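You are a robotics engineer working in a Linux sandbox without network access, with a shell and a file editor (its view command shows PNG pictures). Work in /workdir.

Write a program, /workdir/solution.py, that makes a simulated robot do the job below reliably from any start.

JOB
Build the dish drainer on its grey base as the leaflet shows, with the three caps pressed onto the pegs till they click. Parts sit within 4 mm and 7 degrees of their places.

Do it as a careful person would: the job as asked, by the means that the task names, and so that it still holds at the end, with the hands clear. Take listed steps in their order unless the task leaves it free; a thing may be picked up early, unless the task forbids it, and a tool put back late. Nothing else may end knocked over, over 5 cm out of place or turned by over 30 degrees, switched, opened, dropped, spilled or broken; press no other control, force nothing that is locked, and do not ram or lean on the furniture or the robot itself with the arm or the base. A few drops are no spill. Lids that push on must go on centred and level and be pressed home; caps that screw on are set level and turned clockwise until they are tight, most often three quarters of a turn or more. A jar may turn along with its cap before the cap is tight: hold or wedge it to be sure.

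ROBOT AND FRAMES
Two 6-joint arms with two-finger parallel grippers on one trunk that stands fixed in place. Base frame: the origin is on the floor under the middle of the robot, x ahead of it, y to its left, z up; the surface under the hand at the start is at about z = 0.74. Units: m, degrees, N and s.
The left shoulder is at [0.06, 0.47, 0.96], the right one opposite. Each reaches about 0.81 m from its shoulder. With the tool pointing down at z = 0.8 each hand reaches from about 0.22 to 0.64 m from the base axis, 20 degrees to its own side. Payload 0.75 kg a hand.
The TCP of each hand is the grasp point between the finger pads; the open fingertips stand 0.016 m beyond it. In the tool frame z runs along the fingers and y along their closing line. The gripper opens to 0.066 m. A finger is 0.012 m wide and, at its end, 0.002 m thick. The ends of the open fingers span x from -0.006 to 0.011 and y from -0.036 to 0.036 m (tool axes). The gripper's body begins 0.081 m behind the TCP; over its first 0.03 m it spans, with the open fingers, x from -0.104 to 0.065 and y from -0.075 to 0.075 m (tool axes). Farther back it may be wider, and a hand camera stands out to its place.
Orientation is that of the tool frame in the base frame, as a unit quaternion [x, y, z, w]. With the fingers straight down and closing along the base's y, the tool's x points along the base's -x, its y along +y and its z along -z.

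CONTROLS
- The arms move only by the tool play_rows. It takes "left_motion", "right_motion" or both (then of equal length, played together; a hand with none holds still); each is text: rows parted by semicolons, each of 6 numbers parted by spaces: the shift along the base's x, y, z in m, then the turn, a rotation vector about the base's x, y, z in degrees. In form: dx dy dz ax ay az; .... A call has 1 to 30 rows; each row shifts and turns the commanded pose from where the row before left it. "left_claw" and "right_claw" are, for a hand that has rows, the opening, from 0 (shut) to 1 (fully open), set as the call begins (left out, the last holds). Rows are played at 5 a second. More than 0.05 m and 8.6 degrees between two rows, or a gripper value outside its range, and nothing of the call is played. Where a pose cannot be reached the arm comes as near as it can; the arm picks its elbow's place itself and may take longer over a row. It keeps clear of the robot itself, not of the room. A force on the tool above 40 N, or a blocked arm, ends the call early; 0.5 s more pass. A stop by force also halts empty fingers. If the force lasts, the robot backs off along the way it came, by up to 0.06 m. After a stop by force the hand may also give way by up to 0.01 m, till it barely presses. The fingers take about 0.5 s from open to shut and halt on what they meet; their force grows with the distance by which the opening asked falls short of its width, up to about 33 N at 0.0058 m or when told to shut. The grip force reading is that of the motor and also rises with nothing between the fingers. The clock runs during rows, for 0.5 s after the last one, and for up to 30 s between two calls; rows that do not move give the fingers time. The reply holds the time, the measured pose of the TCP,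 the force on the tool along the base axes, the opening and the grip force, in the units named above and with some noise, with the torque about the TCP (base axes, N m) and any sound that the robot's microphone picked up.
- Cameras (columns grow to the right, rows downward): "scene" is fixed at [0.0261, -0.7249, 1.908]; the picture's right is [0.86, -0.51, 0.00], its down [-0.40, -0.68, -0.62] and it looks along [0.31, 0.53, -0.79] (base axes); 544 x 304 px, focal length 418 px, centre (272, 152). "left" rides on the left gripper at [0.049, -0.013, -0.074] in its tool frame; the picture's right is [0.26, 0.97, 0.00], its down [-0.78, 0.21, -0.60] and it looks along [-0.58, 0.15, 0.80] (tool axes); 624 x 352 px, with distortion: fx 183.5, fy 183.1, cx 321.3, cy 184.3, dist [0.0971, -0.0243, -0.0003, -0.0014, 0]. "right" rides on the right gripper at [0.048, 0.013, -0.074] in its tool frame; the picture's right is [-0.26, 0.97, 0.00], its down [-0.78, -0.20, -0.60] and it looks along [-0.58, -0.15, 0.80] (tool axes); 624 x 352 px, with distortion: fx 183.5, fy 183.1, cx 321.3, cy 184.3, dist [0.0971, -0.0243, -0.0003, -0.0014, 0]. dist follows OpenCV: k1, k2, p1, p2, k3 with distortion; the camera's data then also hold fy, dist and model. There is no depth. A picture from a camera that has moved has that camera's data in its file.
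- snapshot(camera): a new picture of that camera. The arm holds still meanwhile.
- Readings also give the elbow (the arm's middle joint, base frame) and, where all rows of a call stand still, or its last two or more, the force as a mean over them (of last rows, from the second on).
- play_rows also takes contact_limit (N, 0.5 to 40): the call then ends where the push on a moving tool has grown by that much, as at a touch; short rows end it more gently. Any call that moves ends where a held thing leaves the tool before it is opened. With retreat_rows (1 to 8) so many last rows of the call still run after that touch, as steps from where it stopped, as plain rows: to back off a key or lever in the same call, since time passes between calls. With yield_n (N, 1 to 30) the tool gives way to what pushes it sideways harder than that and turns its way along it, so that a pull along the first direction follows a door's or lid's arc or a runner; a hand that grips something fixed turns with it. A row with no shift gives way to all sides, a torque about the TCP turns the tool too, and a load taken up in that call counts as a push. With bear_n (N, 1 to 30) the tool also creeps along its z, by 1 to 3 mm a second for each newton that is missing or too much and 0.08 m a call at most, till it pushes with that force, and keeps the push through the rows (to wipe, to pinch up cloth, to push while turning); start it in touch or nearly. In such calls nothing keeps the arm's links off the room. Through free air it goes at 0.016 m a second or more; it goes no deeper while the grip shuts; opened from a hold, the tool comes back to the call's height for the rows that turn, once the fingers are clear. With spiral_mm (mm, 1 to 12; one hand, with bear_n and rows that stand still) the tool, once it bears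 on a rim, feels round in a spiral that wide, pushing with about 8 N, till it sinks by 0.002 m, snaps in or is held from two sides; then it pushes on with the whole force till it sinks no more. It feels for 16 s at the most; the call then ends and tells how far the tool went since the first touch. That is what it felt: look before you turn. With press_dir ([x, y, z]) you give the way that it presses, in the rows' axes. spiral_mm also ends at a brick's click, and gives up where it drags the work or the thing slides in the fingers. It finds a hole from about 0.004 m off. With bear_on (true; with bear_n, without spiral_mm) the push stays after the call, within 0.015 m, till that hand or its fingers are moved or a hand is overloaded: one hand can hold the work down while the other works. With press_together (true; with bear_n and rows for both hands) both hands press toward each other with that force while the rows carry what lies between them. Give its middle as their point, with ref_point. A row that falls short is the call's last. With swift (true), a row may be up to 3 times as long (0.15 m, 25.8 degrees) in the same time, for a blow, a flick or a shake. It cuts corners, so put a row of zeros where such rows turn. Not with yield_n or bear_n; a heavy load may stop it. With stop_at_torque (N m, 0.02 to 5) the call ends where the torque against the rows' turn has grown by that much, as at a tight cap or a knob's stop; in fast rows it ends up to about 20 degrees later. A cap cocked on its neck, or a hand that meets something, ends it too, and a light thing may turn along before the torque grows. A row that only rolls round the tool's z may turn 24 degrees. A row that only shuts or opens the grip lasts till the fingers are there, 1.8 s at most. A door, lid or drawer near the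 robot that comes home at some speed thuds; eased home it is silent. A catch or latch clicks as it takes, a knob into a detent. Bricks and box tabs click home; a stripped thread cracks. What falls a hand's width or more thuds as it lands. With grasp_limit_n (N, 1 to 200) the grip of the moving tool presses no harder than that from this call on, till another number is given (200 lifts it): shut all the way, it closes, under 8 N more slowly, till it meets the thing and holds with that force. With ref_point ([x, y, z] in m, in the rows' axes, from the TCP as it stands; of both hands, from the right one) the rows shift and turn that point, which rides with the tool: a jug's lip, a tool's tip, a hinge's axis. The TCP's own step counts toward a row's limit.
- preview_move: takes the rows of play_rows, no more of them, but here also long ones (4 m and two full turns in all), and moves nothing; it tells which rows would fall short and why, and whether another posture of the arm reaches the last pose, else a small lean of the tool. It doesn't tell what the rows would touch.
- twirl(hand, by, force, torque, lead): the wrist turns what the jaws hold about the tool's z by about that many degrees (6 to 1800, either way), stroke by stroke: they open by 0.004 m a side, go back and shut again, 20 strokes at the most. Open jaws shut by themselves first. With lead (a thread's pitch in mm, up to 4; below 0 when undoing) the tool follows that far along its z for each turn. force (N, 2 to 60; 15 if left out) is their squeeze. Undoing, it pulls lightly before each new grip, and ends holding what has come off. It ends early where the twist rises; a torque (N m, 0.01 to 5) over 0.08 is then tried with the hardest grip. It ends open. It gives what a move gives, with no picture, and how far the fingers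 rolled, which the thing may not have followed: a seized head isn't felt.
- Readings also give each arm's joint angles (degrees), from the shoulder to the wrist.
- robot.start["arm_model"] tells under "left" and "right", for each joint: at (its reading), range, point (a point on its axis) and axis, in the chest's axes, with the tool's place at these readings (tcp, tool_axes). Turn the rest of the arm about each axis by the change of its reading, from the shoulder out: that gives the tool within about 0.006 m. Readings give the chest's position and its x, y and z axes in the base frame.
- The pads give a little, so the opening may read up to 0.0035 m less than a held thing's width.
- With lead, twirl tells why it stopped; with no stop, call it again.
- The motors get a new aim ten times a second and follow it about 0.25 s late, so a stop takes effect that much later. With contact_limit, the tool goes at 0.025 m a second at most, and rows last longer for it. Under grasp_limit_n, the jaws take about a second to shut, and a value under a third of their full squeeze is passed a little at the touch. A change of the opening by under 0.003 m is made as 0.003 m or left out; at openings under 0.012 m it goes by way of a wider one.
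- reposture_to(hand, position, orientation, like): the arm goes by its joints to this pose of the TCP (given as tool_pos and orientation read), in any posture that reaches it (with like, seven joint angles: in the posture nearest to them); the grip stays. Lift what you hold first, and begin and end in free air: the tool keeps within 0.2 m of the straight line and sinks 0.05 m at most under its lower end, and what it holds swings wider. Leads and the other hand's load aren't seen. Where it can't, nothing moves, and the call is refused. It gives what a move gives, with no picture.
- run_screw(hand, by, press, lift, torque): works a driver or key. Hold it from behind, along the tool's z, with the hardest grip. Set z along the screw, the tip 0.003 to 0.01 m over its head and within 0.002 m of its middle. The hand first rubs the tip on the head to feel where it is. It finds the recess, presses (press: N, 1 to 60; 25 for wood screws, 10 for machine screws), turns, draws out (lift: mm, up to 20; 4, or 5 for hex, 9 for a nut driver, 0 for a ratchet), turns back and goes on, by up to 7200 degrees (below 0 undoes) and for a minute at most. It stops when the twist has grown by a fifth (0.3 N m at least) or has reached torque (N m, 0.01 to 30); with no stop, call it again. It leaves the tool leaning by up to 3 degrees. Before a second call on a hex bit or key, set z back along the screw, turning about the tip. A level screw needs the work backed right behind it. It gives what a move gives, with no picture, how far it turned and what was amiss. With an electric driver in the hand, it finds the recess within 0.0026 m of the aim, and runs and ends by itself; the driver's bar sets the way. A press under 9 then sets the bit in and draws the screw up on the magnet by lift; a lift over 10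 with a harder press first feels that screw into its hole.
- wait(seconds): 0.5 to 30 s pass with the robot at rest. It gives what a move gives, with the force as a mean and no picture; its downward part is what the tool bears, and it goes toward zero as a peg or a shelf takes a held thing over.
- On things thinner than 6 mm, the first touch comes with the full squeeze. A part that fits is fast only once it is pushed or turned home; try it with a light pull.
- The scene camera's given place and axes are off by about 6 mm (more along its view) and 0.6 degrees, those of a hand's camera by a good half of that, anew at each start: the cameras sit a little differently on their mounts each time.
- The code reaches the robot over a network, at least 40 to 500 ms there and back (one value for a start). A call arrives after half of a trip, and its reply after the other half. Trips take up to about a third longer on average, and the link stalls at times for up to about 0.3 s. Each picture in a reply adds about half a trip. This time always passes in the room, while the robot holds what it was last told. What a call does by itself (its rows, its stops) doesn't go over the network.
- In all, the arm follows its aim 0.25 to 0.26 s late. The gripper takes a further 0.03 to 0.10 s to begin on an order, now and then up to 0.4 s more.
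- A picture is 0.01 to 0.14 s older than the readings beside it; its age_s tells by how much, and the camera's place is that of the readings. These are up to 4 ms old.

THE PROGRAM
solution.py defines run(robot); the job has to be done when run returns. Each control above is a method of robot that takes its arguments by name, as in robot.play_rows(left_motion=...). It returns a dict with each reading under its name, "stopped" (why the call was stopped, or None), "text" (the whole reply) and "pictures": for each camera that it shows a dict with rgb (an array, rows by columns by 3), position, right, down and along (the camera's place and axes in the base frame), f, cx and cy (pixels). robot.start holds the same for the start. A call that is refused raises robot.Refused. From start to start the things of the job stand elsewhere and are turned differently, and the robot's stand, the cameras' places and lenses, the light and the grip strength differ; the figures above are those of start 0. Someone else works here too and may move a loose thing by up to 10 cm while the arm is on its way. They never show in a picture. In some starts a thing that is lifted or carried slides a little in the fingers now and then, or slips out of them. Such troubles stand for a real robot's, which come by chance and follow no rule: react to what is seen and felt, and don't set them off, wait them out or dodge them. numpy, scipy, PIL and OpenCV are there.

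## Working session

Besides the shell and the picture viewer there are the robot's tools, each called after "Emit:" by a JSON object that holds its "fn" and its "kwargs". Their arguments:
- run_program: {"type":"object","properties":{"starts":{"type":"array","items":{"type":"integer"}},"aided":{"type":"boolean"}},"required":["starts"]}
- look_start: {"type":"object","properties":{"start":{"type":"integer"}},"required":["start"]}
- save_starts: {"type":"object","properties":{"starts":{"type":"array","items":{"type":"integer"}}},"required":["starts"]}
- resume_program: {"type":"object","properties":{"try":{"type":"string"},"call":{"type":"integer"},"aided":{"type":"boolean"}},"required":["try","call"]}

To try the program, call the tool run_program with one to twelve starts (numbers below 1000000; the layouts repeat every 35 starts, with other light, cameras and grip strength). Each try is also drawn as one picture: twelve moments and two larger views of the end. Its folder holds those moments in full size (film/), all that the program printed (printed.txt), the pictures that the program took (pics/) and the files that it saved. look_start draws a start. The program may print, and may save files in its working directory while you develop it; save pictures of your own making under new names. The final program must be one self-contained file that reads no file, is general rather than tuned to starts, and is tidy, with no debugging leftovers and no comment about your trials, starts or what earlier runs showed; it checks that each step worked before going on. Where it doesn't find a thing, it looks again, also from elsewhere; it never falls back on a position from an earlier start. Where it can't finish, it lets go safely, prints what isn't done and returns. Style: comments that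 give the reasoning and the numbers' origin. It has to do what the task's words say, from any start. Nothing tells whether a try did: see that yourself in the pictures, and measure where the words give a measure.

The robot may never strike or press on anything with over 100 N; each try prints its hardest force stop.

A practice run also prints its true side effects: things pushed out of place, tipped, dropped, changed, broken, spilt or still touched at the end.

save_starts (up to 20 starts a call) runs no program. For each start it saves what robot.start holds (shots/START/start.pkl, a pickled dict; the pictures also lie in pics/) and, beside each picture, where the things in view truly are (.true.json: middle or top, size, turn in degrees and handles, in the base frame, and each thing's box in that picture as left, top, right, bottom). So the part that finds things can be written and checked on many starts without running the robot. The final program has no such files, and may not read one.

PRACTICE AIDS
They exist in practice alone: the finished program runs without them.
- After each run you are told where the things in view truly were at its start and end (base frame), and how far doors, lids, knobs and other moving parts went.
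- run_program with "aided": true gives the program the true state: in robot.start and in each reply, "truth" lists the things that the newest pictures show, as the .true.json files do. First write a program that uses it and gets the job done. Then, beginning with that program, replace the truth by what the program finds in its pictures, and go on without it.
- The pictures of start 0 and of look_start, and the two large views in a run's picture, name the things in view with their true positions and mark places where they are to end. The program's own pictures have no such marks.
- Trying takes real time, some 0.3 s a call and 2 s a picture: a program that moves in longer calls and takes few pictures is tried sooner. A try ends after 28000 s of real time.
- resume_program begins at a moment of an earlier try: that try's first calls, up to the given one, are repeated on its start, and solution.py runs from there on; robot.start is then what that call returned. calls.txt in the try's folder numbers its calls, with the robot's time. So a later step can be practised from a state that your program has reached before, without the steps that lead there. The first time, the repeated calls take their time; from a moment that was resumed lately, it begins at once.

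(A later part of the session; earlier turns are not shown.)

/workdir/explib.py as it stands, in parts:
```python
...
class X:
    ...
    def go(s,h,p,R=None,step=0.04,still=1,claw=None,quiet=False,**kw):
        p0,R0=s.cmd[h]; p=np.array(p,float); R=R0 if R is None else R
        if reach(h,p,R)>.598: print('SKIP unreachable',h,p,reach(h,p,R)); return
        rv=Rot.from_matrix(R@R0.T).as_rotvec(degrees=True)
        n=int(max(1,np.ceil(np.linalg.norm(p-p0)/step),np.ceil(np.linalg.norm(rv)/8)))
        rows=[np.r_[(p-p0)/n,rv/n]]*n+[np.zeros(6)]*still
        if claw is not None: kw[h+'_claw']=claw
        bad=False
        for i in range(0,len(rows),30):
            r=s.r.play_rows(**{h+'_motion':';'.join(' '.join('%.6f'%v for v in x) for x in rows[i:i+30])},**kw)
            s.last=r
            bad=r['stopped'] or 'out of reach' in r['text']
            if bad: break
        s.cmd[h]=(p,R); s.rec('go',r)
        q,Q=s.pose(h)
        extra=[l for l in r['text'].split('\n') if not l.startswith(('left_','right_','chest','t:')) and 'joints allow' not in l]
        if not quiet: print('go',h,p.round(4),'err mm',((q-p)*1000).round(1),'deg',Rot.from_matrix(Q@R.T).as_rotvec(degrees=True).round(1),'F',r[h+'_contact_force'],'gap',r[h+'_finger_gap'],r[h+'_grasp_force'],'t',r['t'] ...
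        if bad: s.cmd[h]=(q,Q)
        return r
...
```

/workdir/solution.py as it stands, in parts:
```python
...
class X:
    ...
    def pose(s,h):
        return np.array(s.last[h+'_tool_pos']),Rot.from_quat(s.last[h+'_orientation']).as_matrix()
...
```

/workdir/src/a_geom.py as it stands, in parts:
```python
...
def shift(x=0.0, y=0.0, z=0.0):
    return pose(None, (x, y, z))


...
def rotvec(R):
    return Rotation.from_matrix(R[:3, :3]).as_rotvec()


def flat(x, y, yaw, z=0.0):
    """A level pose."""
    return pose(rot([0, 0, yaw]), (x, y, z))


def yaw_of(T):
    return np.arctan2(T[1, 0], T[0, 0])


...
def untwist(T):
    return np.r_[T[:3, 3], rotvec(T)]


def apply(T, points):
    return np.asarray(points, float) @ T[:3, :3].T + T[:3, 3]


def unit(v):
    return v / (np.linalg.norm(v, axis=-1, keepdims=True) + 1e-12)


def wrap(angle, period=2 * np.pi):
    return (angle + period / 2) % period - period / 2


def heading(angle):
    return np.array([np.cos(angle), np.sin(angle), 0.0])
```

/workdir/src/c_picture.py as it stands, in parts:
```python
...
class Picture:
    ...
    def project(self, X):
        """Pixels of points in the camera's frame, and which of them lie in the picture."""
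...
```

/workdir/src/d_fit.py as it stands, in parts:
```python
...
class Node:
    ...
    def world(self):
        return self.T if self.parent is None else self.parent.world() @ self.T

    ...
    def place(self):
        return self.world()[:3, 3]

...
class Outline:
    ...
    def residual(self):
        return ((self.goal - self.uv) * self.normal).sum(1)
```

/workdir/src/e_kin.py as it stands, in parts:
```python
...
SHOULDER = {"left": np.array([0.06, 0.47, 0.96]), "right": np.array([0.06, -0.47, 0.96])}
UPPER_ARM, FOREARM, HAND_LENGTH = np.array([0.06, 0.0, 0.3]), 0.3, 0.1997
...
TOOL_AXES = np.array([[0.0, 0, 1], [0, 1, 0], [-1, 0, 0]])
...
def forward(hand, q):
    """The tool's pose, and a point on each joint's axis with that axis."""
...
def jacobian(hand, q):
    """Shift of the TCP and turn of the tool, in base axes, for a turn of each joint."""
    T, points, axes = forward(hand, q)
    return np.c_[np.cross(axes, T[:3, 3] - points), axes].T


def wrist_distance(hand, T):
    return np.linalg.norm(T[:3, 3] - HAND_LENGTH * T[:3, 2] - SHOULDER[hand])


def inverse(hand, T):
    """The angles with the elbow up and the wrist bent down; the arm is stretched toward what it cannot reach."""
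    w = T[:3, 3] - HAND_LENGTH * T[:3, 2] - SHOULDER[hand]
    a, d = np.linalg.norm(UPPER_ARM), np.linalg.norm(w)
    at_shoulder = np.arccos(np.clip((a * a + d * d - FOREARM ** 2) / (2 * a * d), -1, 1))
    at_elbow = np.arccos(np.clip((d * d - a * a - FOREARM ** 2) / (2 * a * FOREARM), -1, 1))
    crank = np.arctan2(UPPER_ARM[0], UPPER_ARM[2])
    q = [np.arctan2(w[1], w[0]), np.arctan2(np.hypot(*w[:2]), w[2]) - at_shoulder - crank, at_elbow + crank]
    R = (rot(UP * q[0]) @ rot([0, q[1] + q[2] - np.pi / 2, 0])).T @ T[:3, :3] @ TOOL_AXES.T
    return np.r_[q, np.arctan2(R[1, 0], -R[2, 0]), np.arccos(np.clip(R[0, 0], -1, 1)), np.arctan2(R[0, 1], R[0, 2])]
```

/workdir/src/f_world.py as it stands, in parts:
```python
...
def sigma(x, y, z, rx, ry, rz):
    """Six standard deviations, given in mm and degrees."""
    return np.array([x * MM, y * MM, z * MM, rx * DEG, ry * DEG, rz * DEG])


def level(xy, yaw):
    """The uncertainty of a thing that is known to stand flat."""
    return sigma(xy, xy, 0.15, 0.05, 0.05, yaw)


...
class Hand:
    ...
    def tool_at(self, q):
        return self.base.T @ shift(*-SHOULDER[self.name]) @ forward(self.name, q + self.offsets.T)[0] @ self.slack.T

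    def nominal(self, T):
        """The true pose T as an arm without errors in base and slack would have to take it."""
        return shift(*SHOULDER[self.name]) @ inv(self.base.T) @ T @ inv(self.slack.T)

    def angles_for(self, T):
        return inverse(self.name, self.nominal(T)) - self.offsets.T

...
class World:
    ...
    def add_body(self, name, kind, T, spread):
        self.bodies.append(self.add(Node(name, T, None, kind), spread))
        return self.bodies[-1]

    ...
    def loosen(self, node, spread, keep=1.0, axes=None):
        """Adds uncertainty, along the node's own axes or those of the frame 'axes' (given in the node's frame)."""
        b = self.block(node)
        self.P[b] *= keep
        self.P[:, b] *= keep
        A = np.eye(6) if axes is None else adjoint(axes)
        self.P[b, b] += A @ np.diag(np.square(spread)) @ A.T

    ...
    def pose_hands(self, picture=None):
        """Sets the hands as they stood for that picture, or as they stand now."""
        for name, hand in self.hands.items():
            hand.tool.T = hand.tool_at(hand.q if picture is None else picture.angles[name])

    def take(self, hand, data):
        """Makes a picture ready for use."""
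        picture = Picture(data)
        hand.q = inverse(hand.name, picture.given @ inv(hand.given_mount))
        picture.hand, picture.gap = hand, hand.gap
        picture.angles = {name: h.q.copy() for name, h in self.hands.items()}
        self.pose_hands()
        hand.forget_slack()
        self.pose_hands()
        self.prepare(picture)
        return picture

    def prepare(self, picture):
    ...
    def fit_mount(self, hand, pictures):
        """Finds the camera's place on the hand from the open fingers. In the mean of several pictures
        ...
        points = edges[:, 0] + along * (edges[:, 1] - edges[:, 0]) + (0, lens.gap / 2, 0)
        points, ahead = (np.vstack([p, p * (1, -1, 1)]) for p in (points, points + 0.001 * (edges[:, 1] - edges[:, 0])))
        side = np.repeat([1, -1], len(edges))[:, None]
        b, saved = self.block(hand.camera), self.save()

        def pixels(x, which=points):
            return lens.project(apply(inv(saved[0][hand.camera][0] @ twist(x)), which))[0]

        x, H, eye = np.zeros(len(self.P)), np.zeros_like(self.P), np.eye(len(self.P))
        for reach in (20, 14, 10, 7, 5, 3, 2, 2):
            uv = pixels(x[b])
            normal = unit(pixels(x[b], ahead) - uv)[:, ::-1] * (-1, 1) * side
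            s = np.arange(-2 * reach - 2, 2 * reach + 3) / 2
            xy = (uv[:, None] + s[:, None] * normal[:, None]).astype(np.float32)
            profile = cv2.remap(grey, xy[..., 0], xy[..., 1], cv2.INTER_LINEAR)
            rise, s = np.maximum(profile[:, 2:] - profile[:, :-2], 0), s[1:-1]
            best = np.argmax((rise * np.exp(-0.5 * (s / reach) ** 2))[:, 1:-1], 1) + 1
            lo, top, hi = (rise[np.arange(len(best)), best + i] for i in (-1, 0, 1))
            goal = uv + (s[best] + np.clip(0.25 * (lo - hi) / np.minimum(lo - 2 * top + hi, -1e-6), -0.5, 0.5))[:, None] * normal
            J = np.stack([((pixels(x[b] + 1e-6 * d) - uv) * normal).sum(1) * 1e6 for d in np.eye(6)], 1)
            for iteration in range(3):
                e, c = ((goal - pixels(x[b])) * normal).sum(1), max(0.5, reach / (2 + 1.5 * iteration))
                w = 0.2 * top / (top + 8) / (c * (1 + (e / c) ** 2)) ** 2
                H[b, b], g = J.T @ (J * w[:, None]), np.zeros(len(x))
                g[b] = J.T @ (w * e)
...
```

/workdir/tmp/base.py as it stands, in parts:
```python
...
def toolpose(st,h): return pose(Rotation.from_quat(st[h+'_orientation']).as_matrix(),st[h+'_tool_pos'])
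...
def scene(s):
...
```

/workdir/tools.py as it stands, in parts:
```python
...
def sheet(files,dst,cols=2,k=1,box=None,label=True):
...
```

```bash
cd /workdir; export OMP_NUM_THREADS=1; python3 - <<'E'
s=open('src/f_world.py').read()
old=s[s.index("        x, H, eye = np.zeros(len(self.P)), np.zeros_like(self.P), np.eye(len(self.P))\n        for reach in (20"):s.index("            best = np.argmax((rise")]
new='''        def contrast(uv, normal):
            """How much lighter it is just outside the finger than just inside."""
            out, inside = ((uv + k * normal).astype(np.float32) for k in (0.5, -0.5))
            return np.maximum(cv2.remap(grey, out[..., 0], out[..., 1], cv2.INTER_LINEAR)
                              - cv2.remap(grey, inside[..., 0], inside[..., 1], cv2.INTER_LINEAR), 0)

        x, H, eye = np.zeros(len(self.P)), np.zeros_like(self.P), np.eye(len(self.P))
        normal = unit(pixels(x[b], ahead) - pixels(x[b]))[:, ::-1] * (-1, 1) * side
        # A millimetre is 2.5 px this close, so the search begins on a grid over three sigmas.
        grid = np.array(list(itertools.product(np.arange(-7, 7.1, 0.7), np.arange(-7, 7.1, 0.7), np.arange(-10, 11, 2)))) * MM
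        seen = lens.project((apply(inv(hand.camera.T), points) - grid[:, None]).reshape(-1, 3))[0].reshape(len(grid), -1, 2)
        rise = contrast(seen, 3 * normal)
        x[b][:3] = grid[np.argmax((rise / (rise + 25)).sum(1))]
        for reach in (4, 3, 2, 2):
            uv = pixels(x[b])
            s = np.arange(-2 * reach - 1, 2 * reach + 2) / 2
            rise = contrast(uv[:, None] + s[:, None] * normal[:, None], normal[:, None])
'''
s=s.replace(old,new); open('src/f_world.py','w').write(s)
E
python3 tmp/w1.py | grep -E "mount|off"; cat tmp/j5.py | head -30
```

```text
0 left mount 1.0 [-0.31  0.01 -1.6   0.02 -0.   -0.08] [0.44 0.39 0.47 0.23 0.23 0.14]
   off [ 0.9   0.18  0.08 -2.95  1.48 -1.46]
0 right mount 0.9375 [-0.13 -0.85 -3.22  0.04 -0.02  0.1 ] [0.45 0.4  0.49 0.23 0.23 0.15]
   off [-0.59  0.18  0.19  2.24  1.09 -0.53]
4 left mount 1.0 [ 4.64 -2.14 -1.13  0.04  0.12  0.07] [0.45 0.39 0.45 0.23 0.23 0.15]
   off [-1.29  0.26  0.03  4.05 -0.74  2.02]
4 right mount 1.0 [-1.97 -1.39 -3.2   0.02 -0.05 -0.  ] [0.46 0.41 0.56 0.23 0.24 0.16]
   off [ 0.48 -0.11  0.06 -1.52 -0.21 -0.26]
9 left mount 1.0 [-0.8   0.31 -3.29 -0.02 -0.02  0.15] [0.45 0.41 0.49 0.23 0.23 0.15]
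   off [ 0.89  0.02 -0.09 -2.86 -0.49  0.8 ]
9 right mount 0.921875 [ 0.21 -2.43 -1.16  0.05  0.03  0.05] [0.45 0.39 0.5  0.23 0.24 0.15]
   off [-0.49 -0.15  0.39  1.74 -1.29  1.43]
exec(open('/workdir/tmp/base.py').read())
from scipy.optimize import least_squares
def grav(h,q):
    T,P,A=forward(h,q); ms=[(1,(P[1]+P[2])/2,.8),(2,(P[2]+P[4])/2,.7),(4,P[4]+.09*T[:3,2],.8),(5,P[4]+.1*T[:3,2]+.04*T[:3,0],.15)]
    return np.array([sum(m*9.81*A[j]@np.cross(c-P[j],-UP) for k,c,m in ms if k>=j) for j in range(6)])
for s in (0,4,9):
  for h in HANDS:
    F=[f for f in pickle.load(open(f'tmp/fit{s}.pkl','rb')) if f['h']==h and f['good']>.62]
    for f in F:
        f['M']=inv(f['T'])@f['given']; f['q']=inverse(h,f['T']); f['g']=grav(h,f['q']); f['L']=np.linalg.cholesky(np.linalg.inv(np.linalg.inv(f['H'])*4+np.diag(np.r_[[.0003]*3,[.001]*3]**2))).T
        f['tau']=jacobian(h,f['q']).T@np.r_[f['st'][h+'_contact_force'],f['st'][h+'_torque']]
    M=F[0]['M']
    def err(x,f):
        dq=x[:6]+x[12:18]*f['g']
        return untwist(inv(f['cam'])@twist(x[18:24])@forward(h,f['q']+dq)[0]@inv(forward(h,f['q'])[0])@f['given']@twist(x[6:12]))
    for name,pri in (('off',np.r_[[3*DEG]*6,[.003]*3,[.5*DEG]*3,[1e-7]*6,[1e-7]*6]),('off+sag',np.r_[[3*DEG]*6,[.003]*3,[.5*DEG]*3,[2*DEG]*6,[1e-7]*6]),('+base',np.r_[[3*DEG]*6,[.003]*3,[.5*DEG]*3,[2*DEG]*6,[.005]*3,[.5*DEG]*3])):
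        r=least_squares(lambda z:np.r_[np.concatenate([f['L']@err(z*pri,f)*(.3 if n<35 else 1) for n,f in enumerate(F)]),z],np.zeros(24),loss='soft_l1'); x=r.x*pri
        E=np.array([err(x,f) for f in F])*np.r_[[1000]*3,[1/DEG]*3]
        print(s,h,name,'rms',np.sqrt((E[-22:]**2).mean(0)),'steps sd',E[:33].std(0),'\n    off',x[:6]/DEG,'mount',x[6:9]*1000,x[9:12]/DEG,'sag',x[12:18]/DEG,'base',x[18:21]*1000,x[21:]/DEG)
```

```bash
cd /workdir; mkdir -p dev; cat > src/g_arm.py <<'E'


# ----------------------------------------------------------------------------
# Driving an arm. Each joint is a spring with dry friction: its command has to
# lead it by the sag under its load, plus a band of play toward where it goes.
# ----------------------------------------------------------------------------
GIVE = np.array([0.2, 0.14, 0.15, 0.4, 0.4, 0.8]) * DEG     # turn of each joint per N m
REACH = 0.586           # shoulder to wrist; the straight arm's 0.606 leaves no room to steer
FULL_GAP = 0.066


class Stopped(Exception):
    """A move ended early."""


def weight_torques(hand, q):
    """What the links' weights (0.8, 0.7 and 0.8 kg explain the sag) do to the joints."""
    T, points, axes = forward(hand, q)
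    masses = ((1, (points[1] + points[2]) / 2, 0.8), (2, (points[2] + points[4]) / 2, 0.7), (3, points[4] + 0.09 * T[:3, 2], 0.8))
    return np.array([sum(9.81 * m * axes[j] @ np.cross(UP, at - points[j]) for link, at, m in masses if link >= j)
                     for j in range(3)] + [0, 0, 0])


class Arm(Hand):
    def __init__(self, world, name, robot):
        super().__init__(world, name, robot.start)
        self.robot = robot
        self.read(robot.start)
        self.claw = 1.0
        self.lose_command()

    def read(self, reply):
        """The position is read finer than the angles are, so it corrects them."""
        name, angles = self.name, np.array(reply[self.name + "_joint angles"]) * DEG
        T = pose(Rotation.from_quat(reply[name + "_orientation"]).as_matrix(), reply[name + "_tool_pos"])
        self.q = inverse(name, T)
        self.gap, self.force = reply[name + "_finger_gap"], np.array(reply[name + "_contact_force"])
        self.tool.T = self.tool_at(self.q)

    def sag_and_play(self, q):
        """The shoulder's friction grows with its load; the bands were measured in small steps to and fro."""
        load = weight_torques(self.name, q)
        return -GIVE * load, np.array([0.27, 0.15 + 0.08 * abs(load[1]), 0.55, 0.15, 0.17, 0.38]) * DEG

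    def lose_command(self):
        """At the start and after a stop the command is not known exactly."""
        self.bias, self.side = np.zeros(6), np.zeros(6)
        self.command = forward(self.name, self.q + self.sag_and_play(self.q)[0])[0]

    def lead(self):
        return inverse(self.name, self.command) - self.q

    def play(self, commands, still=0, **options):
        """Takes the command through these poses, in rows that stay under the limits of 0.05 m and 8.6 degrees."""
        rows = []
        for T in commands:
            step = np.r_[T[:3, 3] - self.command[:3, 3], rotvec(T[:3, :3] @ self.command[:3, :3].T) / DEG]
            n = 1 + int(max(np.linalg.norm(step[:3]) / 0.049, np.linalg.norm(step[3:]) / 8.5))
            rows += [step / n] * n
            self.command = T
        rows += [np.zeros(6)] * still
        for i in range(0, len(rows), 30):
            text = ";".join(" ".join("%.6f" % v for v in row) for row in rows[i:i + 30])
            reply = self.robot.play_rows(**{self.name + "_motion": text, self.name + "_claw": self.claw}, **options)
            for arm in self.world.hands.values():
                arm.read(reply)
            if reply["stopped"] or "out of reach" in reply["text"]:
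                self.lose_command()
                raise Stopped(reply["stopped"] or "out of reach")
        return reply

    def follow(self, path, still=0, learn=True):
        """Takes the joints through these readings. In free air, what is left of the lead is learnt as bias."""
        before, last, side, commands = self.q, self.q.copy(), self.side.copy(), []
        for q in path:
            moving = np.abs(q - last) > 0.03 * DEG
            side[moving], last[moving] = np.sign(q - last)[moving], q[moving]
            sag, play = self.sag_and_play(q)
            commands.append(forward(self.name, last + sag + self.bias + play * side)[0])
        self.play(commands, still)
        self.side = side
        if learn:
            self.bias += 0.7 * (last - self.q)

    def line(self, T, step=0.02, still=0, learn=True):
        """Straight to the true pose T."""
        A = self.tool_at(self.q)
        way, turn = T[:3, 3] - A[:3, 3], rotvec(T[:3, :3] @ A[:3, :3].T)
        n = 1 + int(max(np.linalg.norm(way) / step, np.linalg.norm(turn) / (6 * DEG)))
        poses = [pose(rot(turn * s) @ A[:3, :3], A[:3, 3] + way * s) for s in np.arange(1, n + 1) / n]
        self.follow([self.angles_for(P) for P in poses], still, learn)

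    def miss(self, T, lever=0.05):
        way = untwist(inv(T) @ self.tool_at(self.q))
        return np.linalg.norm(way[:3]) + lever * np.linalg.norm(way[3:])

    def settle(self, T, within=0.7 * MM, step=0.02):
        """The motors' aims come in steps of about 0.5 mm at the tool, so there is no coming nearer than that."""
        for _ in range(4):
            self.line(T, step)
            if self.miss(T) < within:
                break

    def pull_in(self, T):
        """T, drawn level toward the shoulder as far as it is out of reach."""
        N = self.nominal(T)
        w = N[:3, 3] - HAND_LENGTH * N[:3, 2] - SHOULDER[self.name]
        over = np.hypot(*w[:2]) - np.sqrt(max(REACH ** 2 - w[2] ** 2, 0.01))
        return shift(*-unit(w[:2]) * max(over, 0)) @ T

    def swing(self, T):
        """Through free air by the joints, never lower than the lower end."""
        a, b, A = self.q, self.angles_for(T), self.tool_at(self.q)
        n = 1 + int(max(np.linalg.norm(T[:3, 3] - A[:3, 3]) / 0.035, np.abs(b - a).max() / (6 * DEG)))
        path = []
        for s in np.arange(1, n) / n:
            P = self.tool_at(a + s * (b - a))
            lift = max(A[2, 3] + s * (T[2, 3] - A[2, 3]) - P[2, 3], 0)
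            path.append(self.angles_for(self.pull_in(shift(0, 0, lift) @ P)))
        self.follow(path + [b])

    def grip(self, gap, rows=3):
        self.claw = float(np.clip(gap / FULL_GAP, 0, 1))
        self.play([], rows)

    def look(self):
        return self.world.take(self, self.robot.snapshot(camera=self.name)["pictures"][self.name])
E
cat > dev/harness.py <<'E'


# ---- development harness ----
import pickle, os, time, base64
np.set_printoptions(suppress=True, linewidth=200, precision=2)
U = np.r_[[1000] * 3, [1 / DEG] * 3]
DOWN = np.diag([-1.0, 1, -1])
class Rec:
    def __init__(s, robot, n=0):
        s.r, s.start, s.Refused, s.n, s.log, s.pics, s.truth = robot, robot.start, robot.Refused, n, [], 0, []
    def __getattr__(s, name):
        def call(**kw):
            r = getattr(s.r, name)(**kw); s.n += 1; s.last = r
            if name == 'snapshot': s.pics += 1
            if r.get('truth'): s.truth = r['truth']
            s.log.append((s.n, name, kw, {k: v for k, v in r.items() if k != 'pictures'}))
            return r
        return call
def dump(w, extra=None):
    d = dict(P=w.P, nodes=[(n.name, n.kind, n.T, n.parent.name if n.parent else None, {k: v for k, v in vars(n).items() if k not in ('name', 'kind', 'T', 'parent', 'shape') and not isinstance(v, Node)}) for n in w.index],
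             arms={h: {k: v for k, v in vars(a).items() if isinstance(v, (np.ndarray, float, int))} for h, a in w.hands.items()}, extra=extra)
    return pickle.loads(pickle.dumps(d))
def load(w, d):
    for name, kind, T, parent, more in d['nodes'][len(w.index):]: w.add_body(name, kind, T, np.zeros(6))
    by = {n.name: n for n in list(w.index) + [a.tool for a in w.hands.values()]}
    for n, (name, kind, T, parent, more) in zip(w.index, d['nodes']): n.T, n.parent = T, by.get(parent); vars(n).update(more)
    w.P = d['P']
    for h, a in w.hands.items(): vars(a).update(d['arms'][h])
    w.pose_hands()
    return d['extra']
def ori(yaw, tilt=0, roll=0): return rot(UP * yaw * DEG) @ rot([roll * DEG, 0, 0]) @ rot([0, -tilt * DEG, 0]) @ DOWN
def view(a, target, dist, yaw=None, tilt=15):
    target = np.array(target, float)
    if yaw is None: yaw = np.arctan2(*(target - SHOULDER[a.name])[1::-1]) / DEG
    R = ori(yaw, tilt); d = unit(np.array([-.3, .15 if a.name == 'left' else -.15, .94]))
    return a.pull_in(pose(R, target - R @ (a.camera.T[:3, 3] + d * dist)))
E
cat > dev/build.py <<'E'
import sys,glob,pickle
sys.path.insert(0,'/workdir')
src=''.join(open(f).read() for f in sorted(glob.glob('/workdir/src/[a-y]_*.py')))
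for f in sys.argv[1:]: src+=open(f).read()
open('/workdir/solution.py','w').write(src)
compile(src,'solution.py','exec'); print(len(src.splitlines()),'lines')
E
cat > dev/lay.py <<'E'
exec(open('/workdir/tmp/base.py').read())
pickle.dump({s:[(b.kind,b.T) for b in scene(s)] for s in range(35)},open('dev/lay.pkl','wb'))
for b in scene(4): print(b.kind,b.place(),yaw_of(b.T)/DEG)
E
export OMP_NUM_THREADS=1; python3 dev/lay.py; grep -n "printed\|Traceback" runs/007_start0/printed.txt | head -3; head -c 600 runs/007_start0/printed.txt
```

```text
tray [0.46 0.04 0.74] -92.0
bearer [0.37 0.42 0.74] -12.999999999999998
bearer [0.41 0.52 0.74] 3.0
hoop rail [0.41 0.25 0.74] 0.0
hoop rail [0.43 0.3  0.74] 2.0
peg rail [0.43 0.36 0.74] 1.0
hoop [ 0.53 -0.23  0.74] 4.0
hoop [ 0.53 -0.27  0.74] 4.0
hoop [ 0.54 -0.32  0.74] 4.0
hoop [ 0.54 -0.36  0.74] 4.0
hoop [ 0.54 -0.41  0.74] 4.0
peg [ 0.44 -0.26  0.74] -86.0
peg [ 0.44 -0.33  0.74] -86.0
peg [ 0.45 -0.39  0.74] -86.0
cup [ 0.33 -0.26  0.74] -74.0
cap [ 0.29 -0.38  0.74] 116.00000000000001
holder [ 0.51 -0.32  0.74] -85.99999999999999
go left [0.3  0.35 1.03] err mm [ 3.2 -1.9  5.2] deg [-0.6 -0.2  0.1] F [5.9, -3.2, 1.0] gap 0.066 0.0 t 1.8 
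go right [ 0.3  -0.35  1.03] err mm [-0.3 -0.6  2.6] deg [ 0.8  0.1 -0.1] F [5.3, 4.0, 2.0] gap 0.066 0.0 t 4.0 
go right [ 0.4  -0.1   0.95] err mm [-2.4 -7.5 -1.3] deg [-0.1  1.8 -0.2] F [-6.2, -6.3, -0.5] gap 0.066 0.0 t 6.4 
go right [ 0.4 -0.1  0.9] err mm [ 1.  -4.1  5.1] deg [ 0.6  1.  -0.1] F [0.6, 0.0, 3.1] gap 0.066 0.0 t 7.6 
snap right 5
go right [ 0.402 -0.1    0.9  ] err mm [-1.6 -4.3  2. ] deg [0.3 1.3 0. ] F [-2.9, -3.1, 2.3] gap 0.066 0.1 t 8.5 
go right [ 0.404 -0.1  
```

Emit:
{"fn": "look_start", "kwargs": {"start": 4}}

```text
t: 0.0
left_tool_pos: [0.2798, 0.0727, 1.0557]
left_orientation: [0.002, 1.0, 0.01, -0.006]
left_contact_force: [0.1, -1.3, 0.7]
left_torque: [-0.02, -0.02, -0.01]
left_finger_gap: 0.0659
left_grasp_force: 0.0
left_joint angles: [61.0, 20.4, 0.0, 62.8, 0.1, 98.1, 60.7]
left_elbow: [0.138, 0.33, 1.22]
right_tool_pos: [0.3111, -0.1683, 1.0603]
right_orientation: [-0.002, 1.0, -0.007, -0.007]
right_contact_force: [0.1, -0.1, -0.3]
right_torque: [-0.01, 0.01, 0.01]
right_finger_gap: 0.0659
right_grasp_force: 0.1
right_joint angles: [50.2, 7.2, 0.0, 80.9, 0.1, 93.1, 49.9]
right_elbow: [0.122, -0.3961, 1.25]
chest position: [0.0001, 0.0, 0.9602]
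chest axes: [[1.0, -0.0002, 0.0], [0.0002, 1.0, 0.0], [0.0, 0.0, 1.0]]
pictures: runs/008_start4/pics/000_scene.png, runs/008_start4/pics/000_right.png, runs/008_start4/pics/000_left.png
```

```bash
cd /workdir; python3 -c "
from tools import *
sheet(['runs/008_start4/pics/000_scene.png','runs/008_start4/pics/000_right.png','runs/008_start4/pics/000_left.png'],'tmp/a.png',2)"
```

```text
(no output)
```

View /workdir/tmp/a.png

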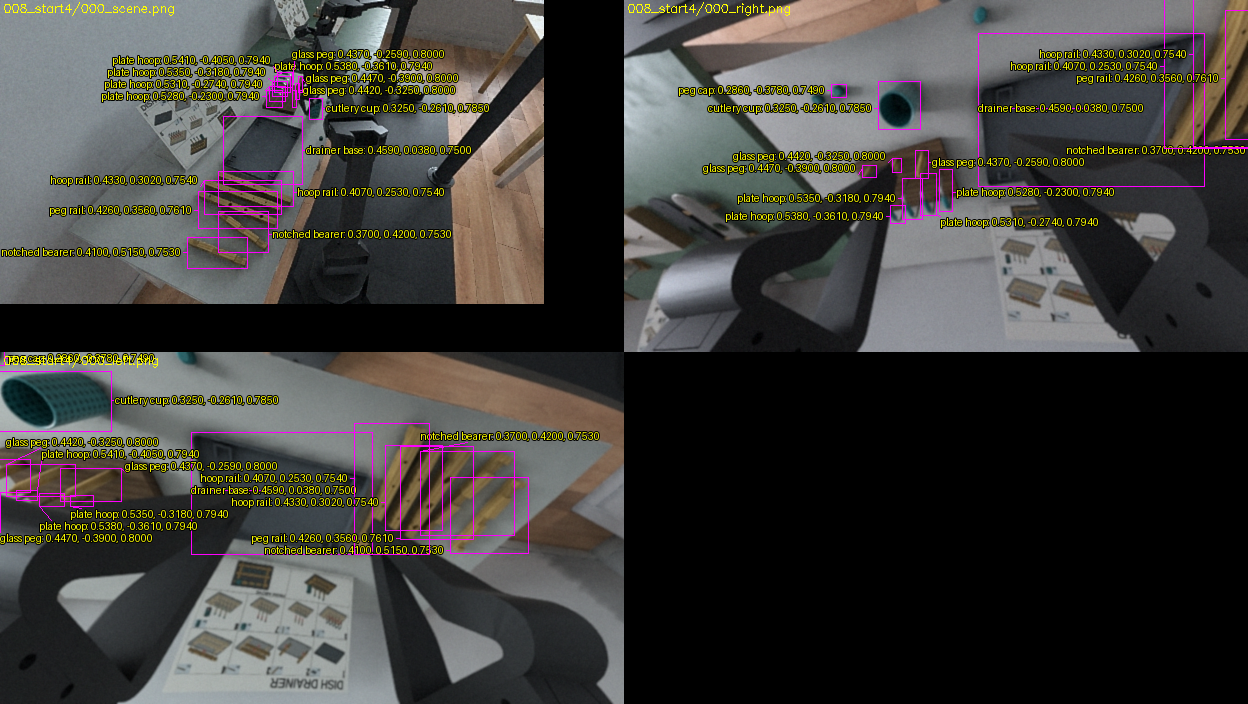

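```bash
cd /workdir; cat > dev/x.py <<'E'
class X:
    def __init__(s, robot, s0, ck=None):
        if ck:
            d = pickle.load(open('/workdir/runs/%s/%s.pkl' % ck, 'rb')); now = robot.start
            r = s.r = Rec(robot, d['extra']); r.start = pickle.load(open('/workdir/shots/%d/start.pkl' % s0, 'rb'))
        else: r = s.r = Rec(robot)
        w = s.w = World(); w.hands = {h: Arm(w, h, r) for h in HANDS}; s.L, s.R = w.hands.values()
        if ck: load(w, d)
        else:
            for i, (k, T) in enumerate(pickle.load(open('/workdir/dev/lay.pkl', 'rb'))[s0]):
                w.add_body(k + str(i), k, T, level(1.5, .7) if k not in ('hoop', 'peg') else sigma(.7, .7, .5, 1.5, 1.5, 1))
        s.B = {k: [b for b in w.bodies if b.kind == k] for k in SHAPES}; s.tray = s.B['tray'][0]
    def ck(s, name):
        pickle.dump(dump(s.w, s.r.n), open(name + '.pkl', 'wb')); pickle.dump(s.r.log, open('log.pkl', 'wb')); print('CK', name, s.r.n, 't', s.r.last.get('t'))
    def near(s, p, rng=.33):
        return [b for b in s.w.bodies if np.linalg.norm(b.place() - p.hand.camera.place()) < rng + np.abs(b.shape.high).max() * .7]
    def see(s, a, focus=None, scan=False, tag=''):
        p = a.look(); T0 = a.camera.world(); F0 = focus.world() if focus else None
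        r = s.w.fit([p], s.near(p, .5 if scan else .33), scan=scan)
        cv2.imwrite('v%03d_%s.jpg' % (s.r.n, tag), DRAW(s.w.outlines[0]) if s.w.outlines else p.rgb[..., ::-1])
        print('   see', s.r.n, a.name[0], tag, 'cam', (untwist(inv(T0) @ a.camera.world()) * U).round(1), *(['obj', (untwist(inv(F0) @ focus.world()) * U).round(1), '%d/%.2f' % r.get(focus, (0, 0))] if focus else []))
        return p
    def calibrate(s):
        c = s.tray.place()
        for a, sg in ((s.R, -1), (s.L, 1)): a.swing(pose(ori(-sg * 20), (.28, sg * .36, 1.03)))
        for a, sg in ((s.R, -1), (s.L, 1)):
            P = []
            for d, yaw, tilt in (((-.03, sg * .33), 0, 15), ((-.03, sg * .2), -sg * 70, 10), ((-.05, sg * .05), -sg * 20, 25), ((-.05, sg * .02), -sg * 90, 25)):
                a.swing(view(a, c + (*d, 0), .34, yaw, tilt)); P.append(a.look())
            print('mount', s.w.fit_mount(a, P))
            for n, p in enumerate(P):
                s.w.pose_hands(p); s.w.prepare(p); r = s.w.fit([p], [b for b in s.w.bodies if b.kind in ('tray', 'holder', 'hoop rail', 'peg rail', 'bearer')], scan=True)
                print('  ', ' '.join('%s %d/%.2f' % (b.name, *v) for b, v in r.items() if v[0] > 15))
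            s.park(a)
    def park(s, a):
        sg = 1 if a is s.L else -1
        s.rise(a); a.swing(pose(ori(-sg * 20), (.28, sg * .40, 1.03)))
    def rise(s, a, z=.93):
        T = a.tool_at(a.q)
        if T[2, 3] < z - .002: a.line(a.pull_in(shift(0, 0, z - T[2, 3]) @ T), .03)
    def over(s, a, T, z=.93):
        s.rise(a, z); a.swing(a.pull_in(shift(0, 0, z - T[2, 3]) @ T))
    def say(s, a, tag, T=None):
        print('  ', tag, s.r.n, *(['miss', (np.r_[a.tool_at(a.q)[:3, 3] - T[:3, 3], rotvec(a.tool_at(a.q)[:3, :3] @ T[:3, :3].T)] * U).round(1)] if T is not None else []), 'F', a.force, 'gap', a.gap, 'lead', (a.lead() / DEG).round(2), [l for l in s.r.last['text'].split('\n') if not l.startswith(('left_', 'right_', 'chest', 't:')) and 'joints allow' not in l] or '')
    def pick(s, a, b, G, gap, z=.93, up=.05, lift=.04):
        a.claw = gap / FULL_GAP; print('PICK', a.name, b.name, 'reach %.3f' % wrist_distance(a.name, b.world() @ G))
        s.over(a, b.world() @ G, z); a.line(a.pull_in(shift(0, 0, up) @ b.world() @ G), .03); s.see(a, b, tag='pre')
        a.settle(shift(0, 0, .004) @ b.world() @ G); s.see(a, b, tag='at'); a.settle(b.world() @ G); s.say(a, 'at', b.world() @ G)
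        a.grip(0); s.say(a, 'shut', b.world() @ G)
        T = inv(a.tool.T) @ b.world(); c = apply(T, G[:3, 3]); T = shift(0, -c[1], 0) @ T
        if b.kind != 'tray':
            s.w.put(b, T, sigma(.7, .3, .7, 1 if b.kind in('hoop','cap') else .4, 1.5, .4), a.tool, inv(T))
            a.line(a.pull_in(shift(0, 0, lift) @ a.tool.T), .015); s.see(a, b, tag='held')
    def aim(s, a, b, goal): return goal @ inv(b.T)
    def hover(s, a, b, goal, h, z=.93, observer=None):
        print('PLACE', b.name, 'reach %.3f' % wrist_distance(a.name, s.aim(a, b, goal())))
        s.over(a, s.aim(a, b, goal()), z); a.settle(a.pull_in(s.aim(a, b, shift(0, 0, h + .004) @ goal())))
        s.w.loosen(b, sigma(.3, .1, .3, .1, .3, .1), axes=inv(b.T)); s.see(a, b, tag='hover')
        if observer is not None:
            o = s.R if a is s.L else s.L
            s.over(o, observer(o)); o.line(observer(o), .03); s.see(o, b, tag='obs')
        T = s.aim(a, b, shift(0, 0, h) @ goal()); a.settle(T); s.say(a, 'hover', T); s.see(a, b, tag='hover2')
        print('   rel', (untwist(inv(goal()) @ b.world()) * U).round(1))
    def sink(s, a, b, goal, beyond=.003):
        T = s.aim(a, b, goal()); a.line(shift(0, 0, -beyond) @ T, .004, learn=False); s.say(a, 'sunk', T)
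    def release(s, a, b, gap, goal, up=.05):
        a.grip(gap); s.say(a, 'open'); T = b.world(); s.w.put(b, goal(), sigma(1, 1, 1.5, 1, 1, 1))
        a.line(a.pull_in(shift(0, 0, up) @ a.tool.T), .015); s.see(a, b, tag='done'); print('   END rel', (untwist(inv(goal()) @ b.world()) * U).round(1))
def DRAW(o, k=2):
    im = cv2.resize(o.picture.rgb.astype(np.uint8)[..., ::-1], None, fx=k, fy=k, interpolation=cv2.INTER_CUBIC)
    for uv, e, st in zip(o.uv, o.residual(), o.strength):
        cv2.circle(im, tuple(np.rint(((uv + .5) * k - .5) * 16).astype(int)), 10, (255, 0, 255) if st < .15 else (0, 255, 0) if abs(e) < .7 else (0, 0, 255), -1, cv2.LINE_AA, 4)
    return im
def face(b, direction):
    """body-frame yaw (0/180) whose x points along direction"""
    return 0 if b.world()[:3, 0] @ direction > 0 else 180
E
cat > dev/e1.py <<'E'
def run(robot):
    x = X(robot, 4); w, L, R, tray = x.w, x.L, x.R, x.tray
    x.calibrate(); x.ck('cal')
    G = pose(ori(0, 20), (0, -.1121, .027))
    x.pick(L, tray, G, .025)
    T0 = tray.T; H = L.tool.T
    L.line(shift(-.062, 0, 0) @ H, .01, learn=False); x.say(L, 'pulled', shift(-.062, 0, 0) @ H)
    w.put(tray, flat(*(L.tool.T @ inv(H) @ T0)[:2, 3], yaw_of(T0), .74), level(3, 3)); L.grip(.025)
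    L.line(shift(0, 0, .1) @ L.tool.T); x.see(L, tray, True, 'tray'); x.ck('pulled')
    for b, k in zip(x.B['bearer'], (1, -1)):
        f = face(b, heading(0)); G = rot4(f) @ pose(ori(0, 33 if k > 0 else 15), (-.045 if k > 0 else -.035, 0, .024))
        goal = lambda: tray.world() @ flat(k * .12, 0, (90 - f) * DEG, .004)
        x.pick(L, b, G, .04)
        x.hover(L, b, goal, .015, observer=lambda o: view(o, goal()[:3, 3], .3, tilt=45))
        x.sink(L, b, goal); x.release(L, b, .035, goal); x.park(R); x.ck('bearer%d' % k)
def rot4(deg): return flat(0, 0, deg * DEG)
E
python3 dev/build.py dev/harness.py dev/x.py dev/e1.py
```

```text
1106 lines
```

Emit:
{"fn": "run_program", "kwargs": {"starts": [4], "aided": true}}

```text
start 4: the program crashed; ended at 71 s after 40 calls; force stops 0; side effects: none; picture: runs/009_start4/film.png
truly, at the start (base frame, m): drainer base middle [0.459, 0.038, 0.75], turned -92.0 degrees; notched bearer middle [0.37, 0.42, 0.753], turned -103.0 degrees; notched bearer middle [0.41, 0.515, 0.753], turned -87.0 degrees; hoop rail middle [0.407, 0.253, 0.754], turned 0.0 degrees; hoop rail middle [0.433, 0.302, 0.754], turned 2.0 degrees; peg rail middle [0.426, 0.356, 0.761], turned 1.0 degrees; plate hoop middle [0.528, -0.23, 0.794], turned -86.0 degrees; plate hoop middle [0.531, -0.274, 0.794], turned -86.0 degrees; plate hoop middle [0.535, -0.318, 0.794], turned -86.0 degrees; plate hoop middle [0.538, -0.361, 0.794], turned -86.0 degrees; plate hoop middle [0.541, -0.405, 0.794], turned -86.0 degrees; glass peg middle [0.437, -0.259, 0.8], turned -86.0 degrees; glass peg middle [0.442, -0.325, 0.8], turned -86.0 degrees; glass peg middle [0.447, -0.39, 0.8], turned -86.0 degrees; cutlery cup middle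 [0.325, -0.261, 0.785], turned -74.0 degrees; peg cap middle [0.286, -0.378, 0.749], turned 116.0 degrees
truly, at the end (base frame, m): drainer base middle [0.408, 0.044, 0.75], turned -91.0 degrees; notched bearer middle [0.37, 0.42, 0.753], turned -103.0 degrees; notched bearer middle [0.41, 0.515, 0.753], turned -87.0 degrees; hoop rail middle [0.407, 0.253, 0.754], turned 0.0 degrees; hoop rail middle [0.433, 0.302, 0.754], turned 2.0 degrees; peg rail middle [0.426, 0.356, 0.761], turned 1.0 degrees; plate hoop middle [0.528, -0.23, 0.794], turned -86.0 degrees; plate hoop middle [0.531, -0.274, 0.794], turned -86.0 degrees; plate hoop middle [0.535, -0.318, 0.794], turned -86.0 degrees; plate hoop middle [0.538, -0.361, 0.794], turned -86.0 degrees; plate hoop middle [0.541, -0.405, 0.794], turned -86.0 degrees; glass peg middle [0.437, -0.259, 0.8], turned -86.0 degrees; glass peg middle [0.442, -0.325, 0.8], turned -86.0 degrees; glass peg middle [0.447, -0.39, 0.8], turned -86.0 degrees; cutlery cup middle [0.325, -0.261, 0.785], turned -74.0 degrees; peg cap middle [0.286, -0.378, 0.749], turned 116.0 degrees
mount 1.0
   tray0 27/0.88 holder16 26/0.95
   tray0 35/0.83 hoop rail3 19/0.49 hoop rail4 17/0.22 holder16 23/0.93
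   tray0 42/0.81 bearer1 20/0.88 bearer2 20/0.86 hoop rail3 29/0.83 peg rail5 18/0.84 holder16 22/0.99
   tray0 39/0.93 hoop rail3 35/0.66 hoop rail4 21/0.27
mount 1.0
   tray0 26/0.99 bearer1 37/0.80 bearer2 40/0.90 hoop rail3 32/0.96 hoop rail4 27/0.95 peg rail5 28/0.84
   tray0 35/1.00 bearer1 18/0.93 hoop rail3 51/0.85 hoop rail4 46/0.90 peg rail5 33/0.82
   tray0 44/0.74 bearer1 21/0.77 hoop rail3 36/0.86 hoop rail4 43/0.80 peg rail5 40/0.76
   tray0 41/0.99
CK cal 20 t 46.0
PICK left tray0 reach 0.462
   see 23 l pre cam [ 0.3 -0.5  0.3  0.  -0.  -0.1] obj [-0. -0. -0.  0.  0. -0.] 24/1.00
   see 28 l at cam [-0.   0.1 -0.2 -0.  -0.  -0. ] obj [-0. -0.  0.  0.  0. -0.] 18/0.99
   at 32 miss [-0.2 -1.   0.8 -0.2  0.  -0.3] F [-3.4  3.   3.4] gap 0.0248 lead [ 0.32 -0.14 -1.39  0.18  0.17 -0.1 ] 
   shut 33 miss [-0.6 -1.2  0.8 -0.2  0.  -0.4] F [-4.7  3.8  3.7] gap 0.0029 lead [ 0.37 -0.14 -1.4   0.15  0.17 -0.12] 
   pulled 34 miss [11.2  4.1  0.2 -0.4 -0.6  1.1] F [ 8.5 -5.6 -2.5] gap 0.0029 lead [-1.51 -1.49 -0.34  0.21  0.52 -1.21] 
   see 37 l tray cam [ 0.1 -0.3  0.1 -0.  -0.  -0. ] obj [ 0.2 -0.1  0.   0.   0.   0.7] 27/0.99
CK pulled 37 t None
PICK left bearer1 reach 0.163
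Traceback (most recent call last):
  File "solution.py", line 1103, in run
    x.pick(L, b, G, .04)
    ~~~~~~^^^^^^^^^^^^^^
  File "solution.py", line 1061, in pick
    s.over(a, b.world() @ G, z); a.line(a.pull_in(shift(0, 0, up) @ b.world() @ G), .03); s.see(a, b, tag='pre')
                                 ~~~~~~^^^^^^^^^^^^^^^^^^^^^^^^^^^^^^^^^^^^^^^^^^^^^^^^^
  File "solution.py", line 942, in line
    self.follow([self.angles_for(P) for P in poses], still, learn)
    ~~~~~~~~~~~^^^^^^^^^^^^^^^^^^^^^^^^^^^^^^^^^^^^^^^^^^^^^^^^^^^
  File "solution.py", line 931, in follow
    self.play(commands, still)
    ~~~~~~~~~^^^^^^^^^^^^^^^^^
  File "solution.py", line 920, in play
    raise Stopped(reply["stopped"] or "out of reach")
<run_path>.Stopped: out of reach
```

```bash
cd /workdir; export OMP_NUM_THREADS=1; python3 - <<'E'
s=open('src/e_kin.py').read()
old=s[s.index('def inverse('):]
new='''def inverse(hand, T, near=None):
    """The angles with the elbow up; the arm is stretched toward what it cannot reach. The wrist may bend
    either way: the one is taken that leaves the forearm's roll nearest to that of 'near', or to zero."""
    w = T[:3, 3] - HAND_LENGTH * T[:3, 2] - SHOULDER[hand]
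    a, d = np.linalg.norm(UPPER_ARM), np.linalg.norm(w)
    at_shoulder = np.arccos(np.clip((a * a + d * d - FOREARM ** 2) / (2 * a * d), -1, 1))
    at_elbow = np.arccos(np.clip((d * d - a * a - FOREARM ** 2) / (2 * a * FOREARM), -1, 1))
    crank = np.arctan2(UPPER_ARM[0], UPPER_ARM[2])
    q = [np.arctan2(w[1], w[0]), np.arctan2(np.hypot(*w[:2]), w[2]) - at_shoulder - crank, at_elbow + crank]
    R = (rot(UP * q[0]) @ rot([0, q[1] + q[2] - np.pi / 2, 0])).T @ T[:3, :3] @ TOOL_AXES.T
    roll, bend, spin = np.arctan2(R[1, 0], -R[2, 0]), np.arccos(np.clip(R[0, 0], -1, 1)), np.arctan2(R[0, 1], R[0, 2])
    if abs(wrap(roll - (0 if near is None else near[3]))) > np.pi / 2:
        roll, bend, spin = wrap(roll + np.pi), -bend, wrap(spin + np.pi)
    return np.r_[q, roll, bend, spin]


def refine(hand, q, T):
    """Angles near q that fit the pose T: a pose is read finer (0.03 mm, 0.04 degrees) than they are (0.03 degrees)."""
    now, weight = forward(hand, q)[0], 1 / np.repeat([0.03 * MM, 0.04 * DEG], 3)
    J = jacobian(hand, q) * weight[:, None]
    error = np.r_[T[:3, 3] - now[:3, 3], rotvec(T[:3, :3] @ now[:3, :3].T)] * weight
    return q + np.linalg.solve(J.T @ J + np.eye(6) / (0.1 * DEG) ** 2, J.T @ error)
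'''
open('src/e_kin.py','w').write(s.replace(old,new))
E
cat > tmp/k1.py <<'E'
exec(open('/workdir/tmp/base.py').read())
L=pickle.load(open('runs/007_start4/log.pkl','rb'))
for h in HANDS:
  for l in [l for l in L if l[0]=='go'][-60::25]+[l for l in L if l[0]=='go'][100:120:8]:
    print(h,inverse(h,toolpose(l[1],h))/DEG,l[1][h+'_joint angles'])
st=pickle.load(open('shots/4/start.pkl','rb')); print({k:v for k,v in st['arm_model']['left'].items() if k in('range','axis')})
E
python3 tmp/k1.py
```

```text
left [-47.5   21.3   93.63   1.07  47.98  -0.25] [47.5, 21.4, 0.0, 93.5, -1.0, 48.0, 0.1]
left [-47.27  20.68  95.34  -0.7   44.89  -1.53] [47.2, 20.8, 0.0, 95.2, 0.8, 44.9, 1.2]
left [-52.26  -2.93 117.91  -1.13  58.54  -3.22] [52.3, -2.9, 0.0, 117.8, 1.2, 58.6, 3.1]
left [-26.75 -16.44 112.28  -0.36  85.13 -26.48] [26.8, -16.4, 0.0, 112.2, 0.3, 85.1, 26.5]
left [-26.75 -16.44 112.26  -0.36  85.15 -26.48] [26.8, -16.4, 0.0, 112.2, 0.3, 85.1, 26.5]
left [-26.79 -16.53 112.32  -0.31  85.07 -26.54] [26.8, -16.4, 0.0, 112.2, 0.3, 85.1, 26.5]
right [ 26.42 -16.35 112.79   0.46  83.71  26.14] [26.4, -16.3, 0.0, 112.7, 0.5, 83.7, 26.1]
right [ 26.41 -16.36 112.78   0.46  83.73  26.24] [26.4, -16.3, 0.0, 112.7, 0.5, 83.8, 26.2]
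right [ 26.3  -16.39 112.79   0.57  83.7   26.24] [26.3, -16.3, 0.0, 112.7, 0.5, 83.8, 26.2]
right [47.17 18.15 89.45  1.38 54.48 -0.98] [47.2, 18.3, 0.0, 89.3, 1.4, 54.6, -1.0]
right [ 29.12   5.78 106.31  16.32  57.96 -54.  ] [29.1, 5.9, 0.0, 106.2, 16.3, 58.1, -54.0]
right [ 54.     5.96 105.36  -4.67  68.42  82.56] [54.0, 6.1, 0.0, 105.3, -4.6, 68.4, 82.4]
{'range': [[-175.0, 175.0], [-104.0, 70.0], [0.0, 0.0], [2.0, 178.0], [-175.0, 175.0], [-105.0, 126.0], [-175.0, 175.0]], 'axis': [[0.0, 0.0, -1.0], [0.8746, 0.4848, 0.0], [0.0, 0.0, 0.0], [0.8746, 0.4848, 0.0], [-0.4815, 0.8686, -0.117], [0.8747, 0.4846, -0.0015], [0.0126, -0.0197, 0.9997]]}
```

```bash
cd /workdir; export OMP_NUM_THREADS=1; python3 - <<'E'
s=open('src/g_arm.py').read()
old=s[s.index('        """The position is read finer'):s.index('        self.gap, self.force')]
new='''        name, mirror = self.name, -1 if self.name == "left" else 1
        angles = np.delete(reply[name + "_joint angles"], 2) * DEG * (mirror, 1, 1, mirror, 1, mirror)
        self.q = refine(name, angles, pose(Rotation.from_quat(reply[name + "_orientation"]).as_matrix(), reply[name + "_tool_pos"]))
'''
s=s.replace(old,new).replace("return inverse(self.name, self.command) - self.q","return refine(self.name, refine(self.name, self.q, self.command), self.command) - self.q")
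s=s.replace('''        self.follow([self.angles_for(P) for P in poses], still, learn)''','''        self.follow(list(itertools.accumulate(poses, lambda q, P: self.angles_for(P, q), initial=self.q))[1:], still, learn)''')
s=s.replace('''            path.append(self.angles_for(self.pull_in(shift(0, 0, lift) @ P)))''','''            path.append(self.angles_for(self.pull_in(shift(0, 0, lift) @ P), a + s * (b - a)))''')
open('src/g_arm.py','w').write(s)
s=open('src/f_world.py').read()
s=s.replace('''    def angles_for(self, T):
        return inverse(self.name, self.nominal(T)) - self.offsets.T''','''    def angles_for(self, T, near=None):
        return inverse(self.name, self.nominal(T), near) - self.offsets.T''')
s=s.replace("hand.q = inverse(hand.name, picture.given @ inv(hand.given_mount))","hand.q = refine(hand.name, hand.q, picture.given @ inv(hand.given_mount))")
open('src/f_world.py','w').write(s)
E
cat > dev/e2.py <<'E'
def run(robot):
    x = X(robot, 4); w, L, R = x.w, x.L, x.R
    for a in (R, L): x.park(a)
    rng = np.random.default_rng(0); out = []
    while len(out) < 260:
        T = pose(rot(heading(rng.uniform(0, 6.28)) * rng.uniform(0, 55) * DEG) @ ori(rng.uniform(-180, 180)), (rng.uniform(.15, .5), rng.uniform(-.05, .7), rng.uniform(.76, 1.0)))
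        q = inverse('left', T)
        if wrist_distance('left', T) > .597 or abs(q[5]) > 172 * DEG: continue
        C = L.command; q0 = inverse('left', C); rows = []
        for s in np.arange(1, 31) / 30:
            P = forward('left', q0 + s * (q - q0))[0]
            rows.append(np.r_[P[:3, 3] - C[:3, 3], rotvec(P[:3, :3] @ C[:3, :3].T) / DEG]); C = P
        r = robot.preview_move(left_motion=";".join(" ".join("%.6f" % v for v in row) for row in rows))
        out.append((T, q, r['text']))
    pickle.dump(out, open('pre.pkl', 'wb'))
E
python3 dev/build.py dev/harness.py dev/x.py dev/e2.py
```

```text
1116 lines
```

Emit:
{"fn": "run_program", "kwargs": {"starts": [4], "aided": true}}

```text
start 4: the program ran to its end; ended at 44 s after 262 calls; force stops 0; side effects: none; picture: runs/010_start4/film.png
truly, at the start (base frame, m): drainer base middle [0.459, 0.038, 0.75], turned -92.0 degrees; notched bearer middle [0.37, 0.42, 0.753], turned -103.0 degrees; notched bearer middle [0.41, 0.515, 0.753], turned -87.0 degrees; hoop rail middle [0.407, 0.253, 0.754], turned 0.0 degrees; hoop rail middle [0.433, 0.302, 0.754], turned 2.0 degrees; peg rail middle [0.426, 0.356, 0.761], turned 1.0 degrees; plate hoop middle [0.528, -0.23, 0.794], turned -86.0 degrees; plate hoop middle [0.531, -0.274, 0.794], turned -86.0 degrees; plate hoop middle [0.535, -0.318, 0.794], turned -86.0 degrees; plate hoop middle [0.538, -0.361, 0.794], turned -86.0 degrees; plate hoop middle [0.541, -0.405, 0.794], turned -86.0 degrees; glass peg middle [0.437, -0.259, 0.8], turned -86.0 degrees; glass peg middle [0.442, -0.325, 0.8], turned -86.0 degrees; glass peg middle [0.447, -0.39, 0.8], turned -86.0 degrees; cutlery cup middle [0.325, -0.261, 0.785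], turned -74.0 degrees; peg cap middle [0.286, -0.378, 0.749], turned 116.0 degrees
truly, at the end (base frame, m): drainer base middle [0.459, 0.038, 0.75], turned -92.0 degrees; notched bearer middle [0.37, 0.42, 0.753], turned -103.0 degrees; notched bearer middle [0.41, 0.515, 0.753], turned -87.0 degrees; hoop rail middle [0.407, 0.253, 0.754], turned 0.0 degrees; hoop rail middle [0.433, 0.302, 0.754], turned 2.0 degrees; peg rail middle [0.426, 0.356, 0.761], turned 1.0 degrees; plate hoop middle [0.528, -0.23, 0.794], turned -86.0 degrees; plate hoop middle [0.531, -0.274, 0.794], turned -86.0 degrees; plate hoop middle [0.535, -0.318, 0.794], turned -86.0 degrees; plate hoop middle [0.538, -0.361, 0.794], turned -86.0 degrees; plate hoop middle [0.541, -0.405, 0.794], turned -86.0 degrees; glass peg middle [0.437, -0.259, 0.8], turned -86.0 degrees; glass peg middle [0.442, -0.325, 0.8], turned -86.0 degrees; glass peg middle [0.447, -0.39, 0.8], turned -86.0 degrees; cutlery cup middle [0.325, -0.261, 0.785], turned -74.0 degrees; peg cap middle [0.286, -0.378, 0.749], turned 116.0 degrees
```

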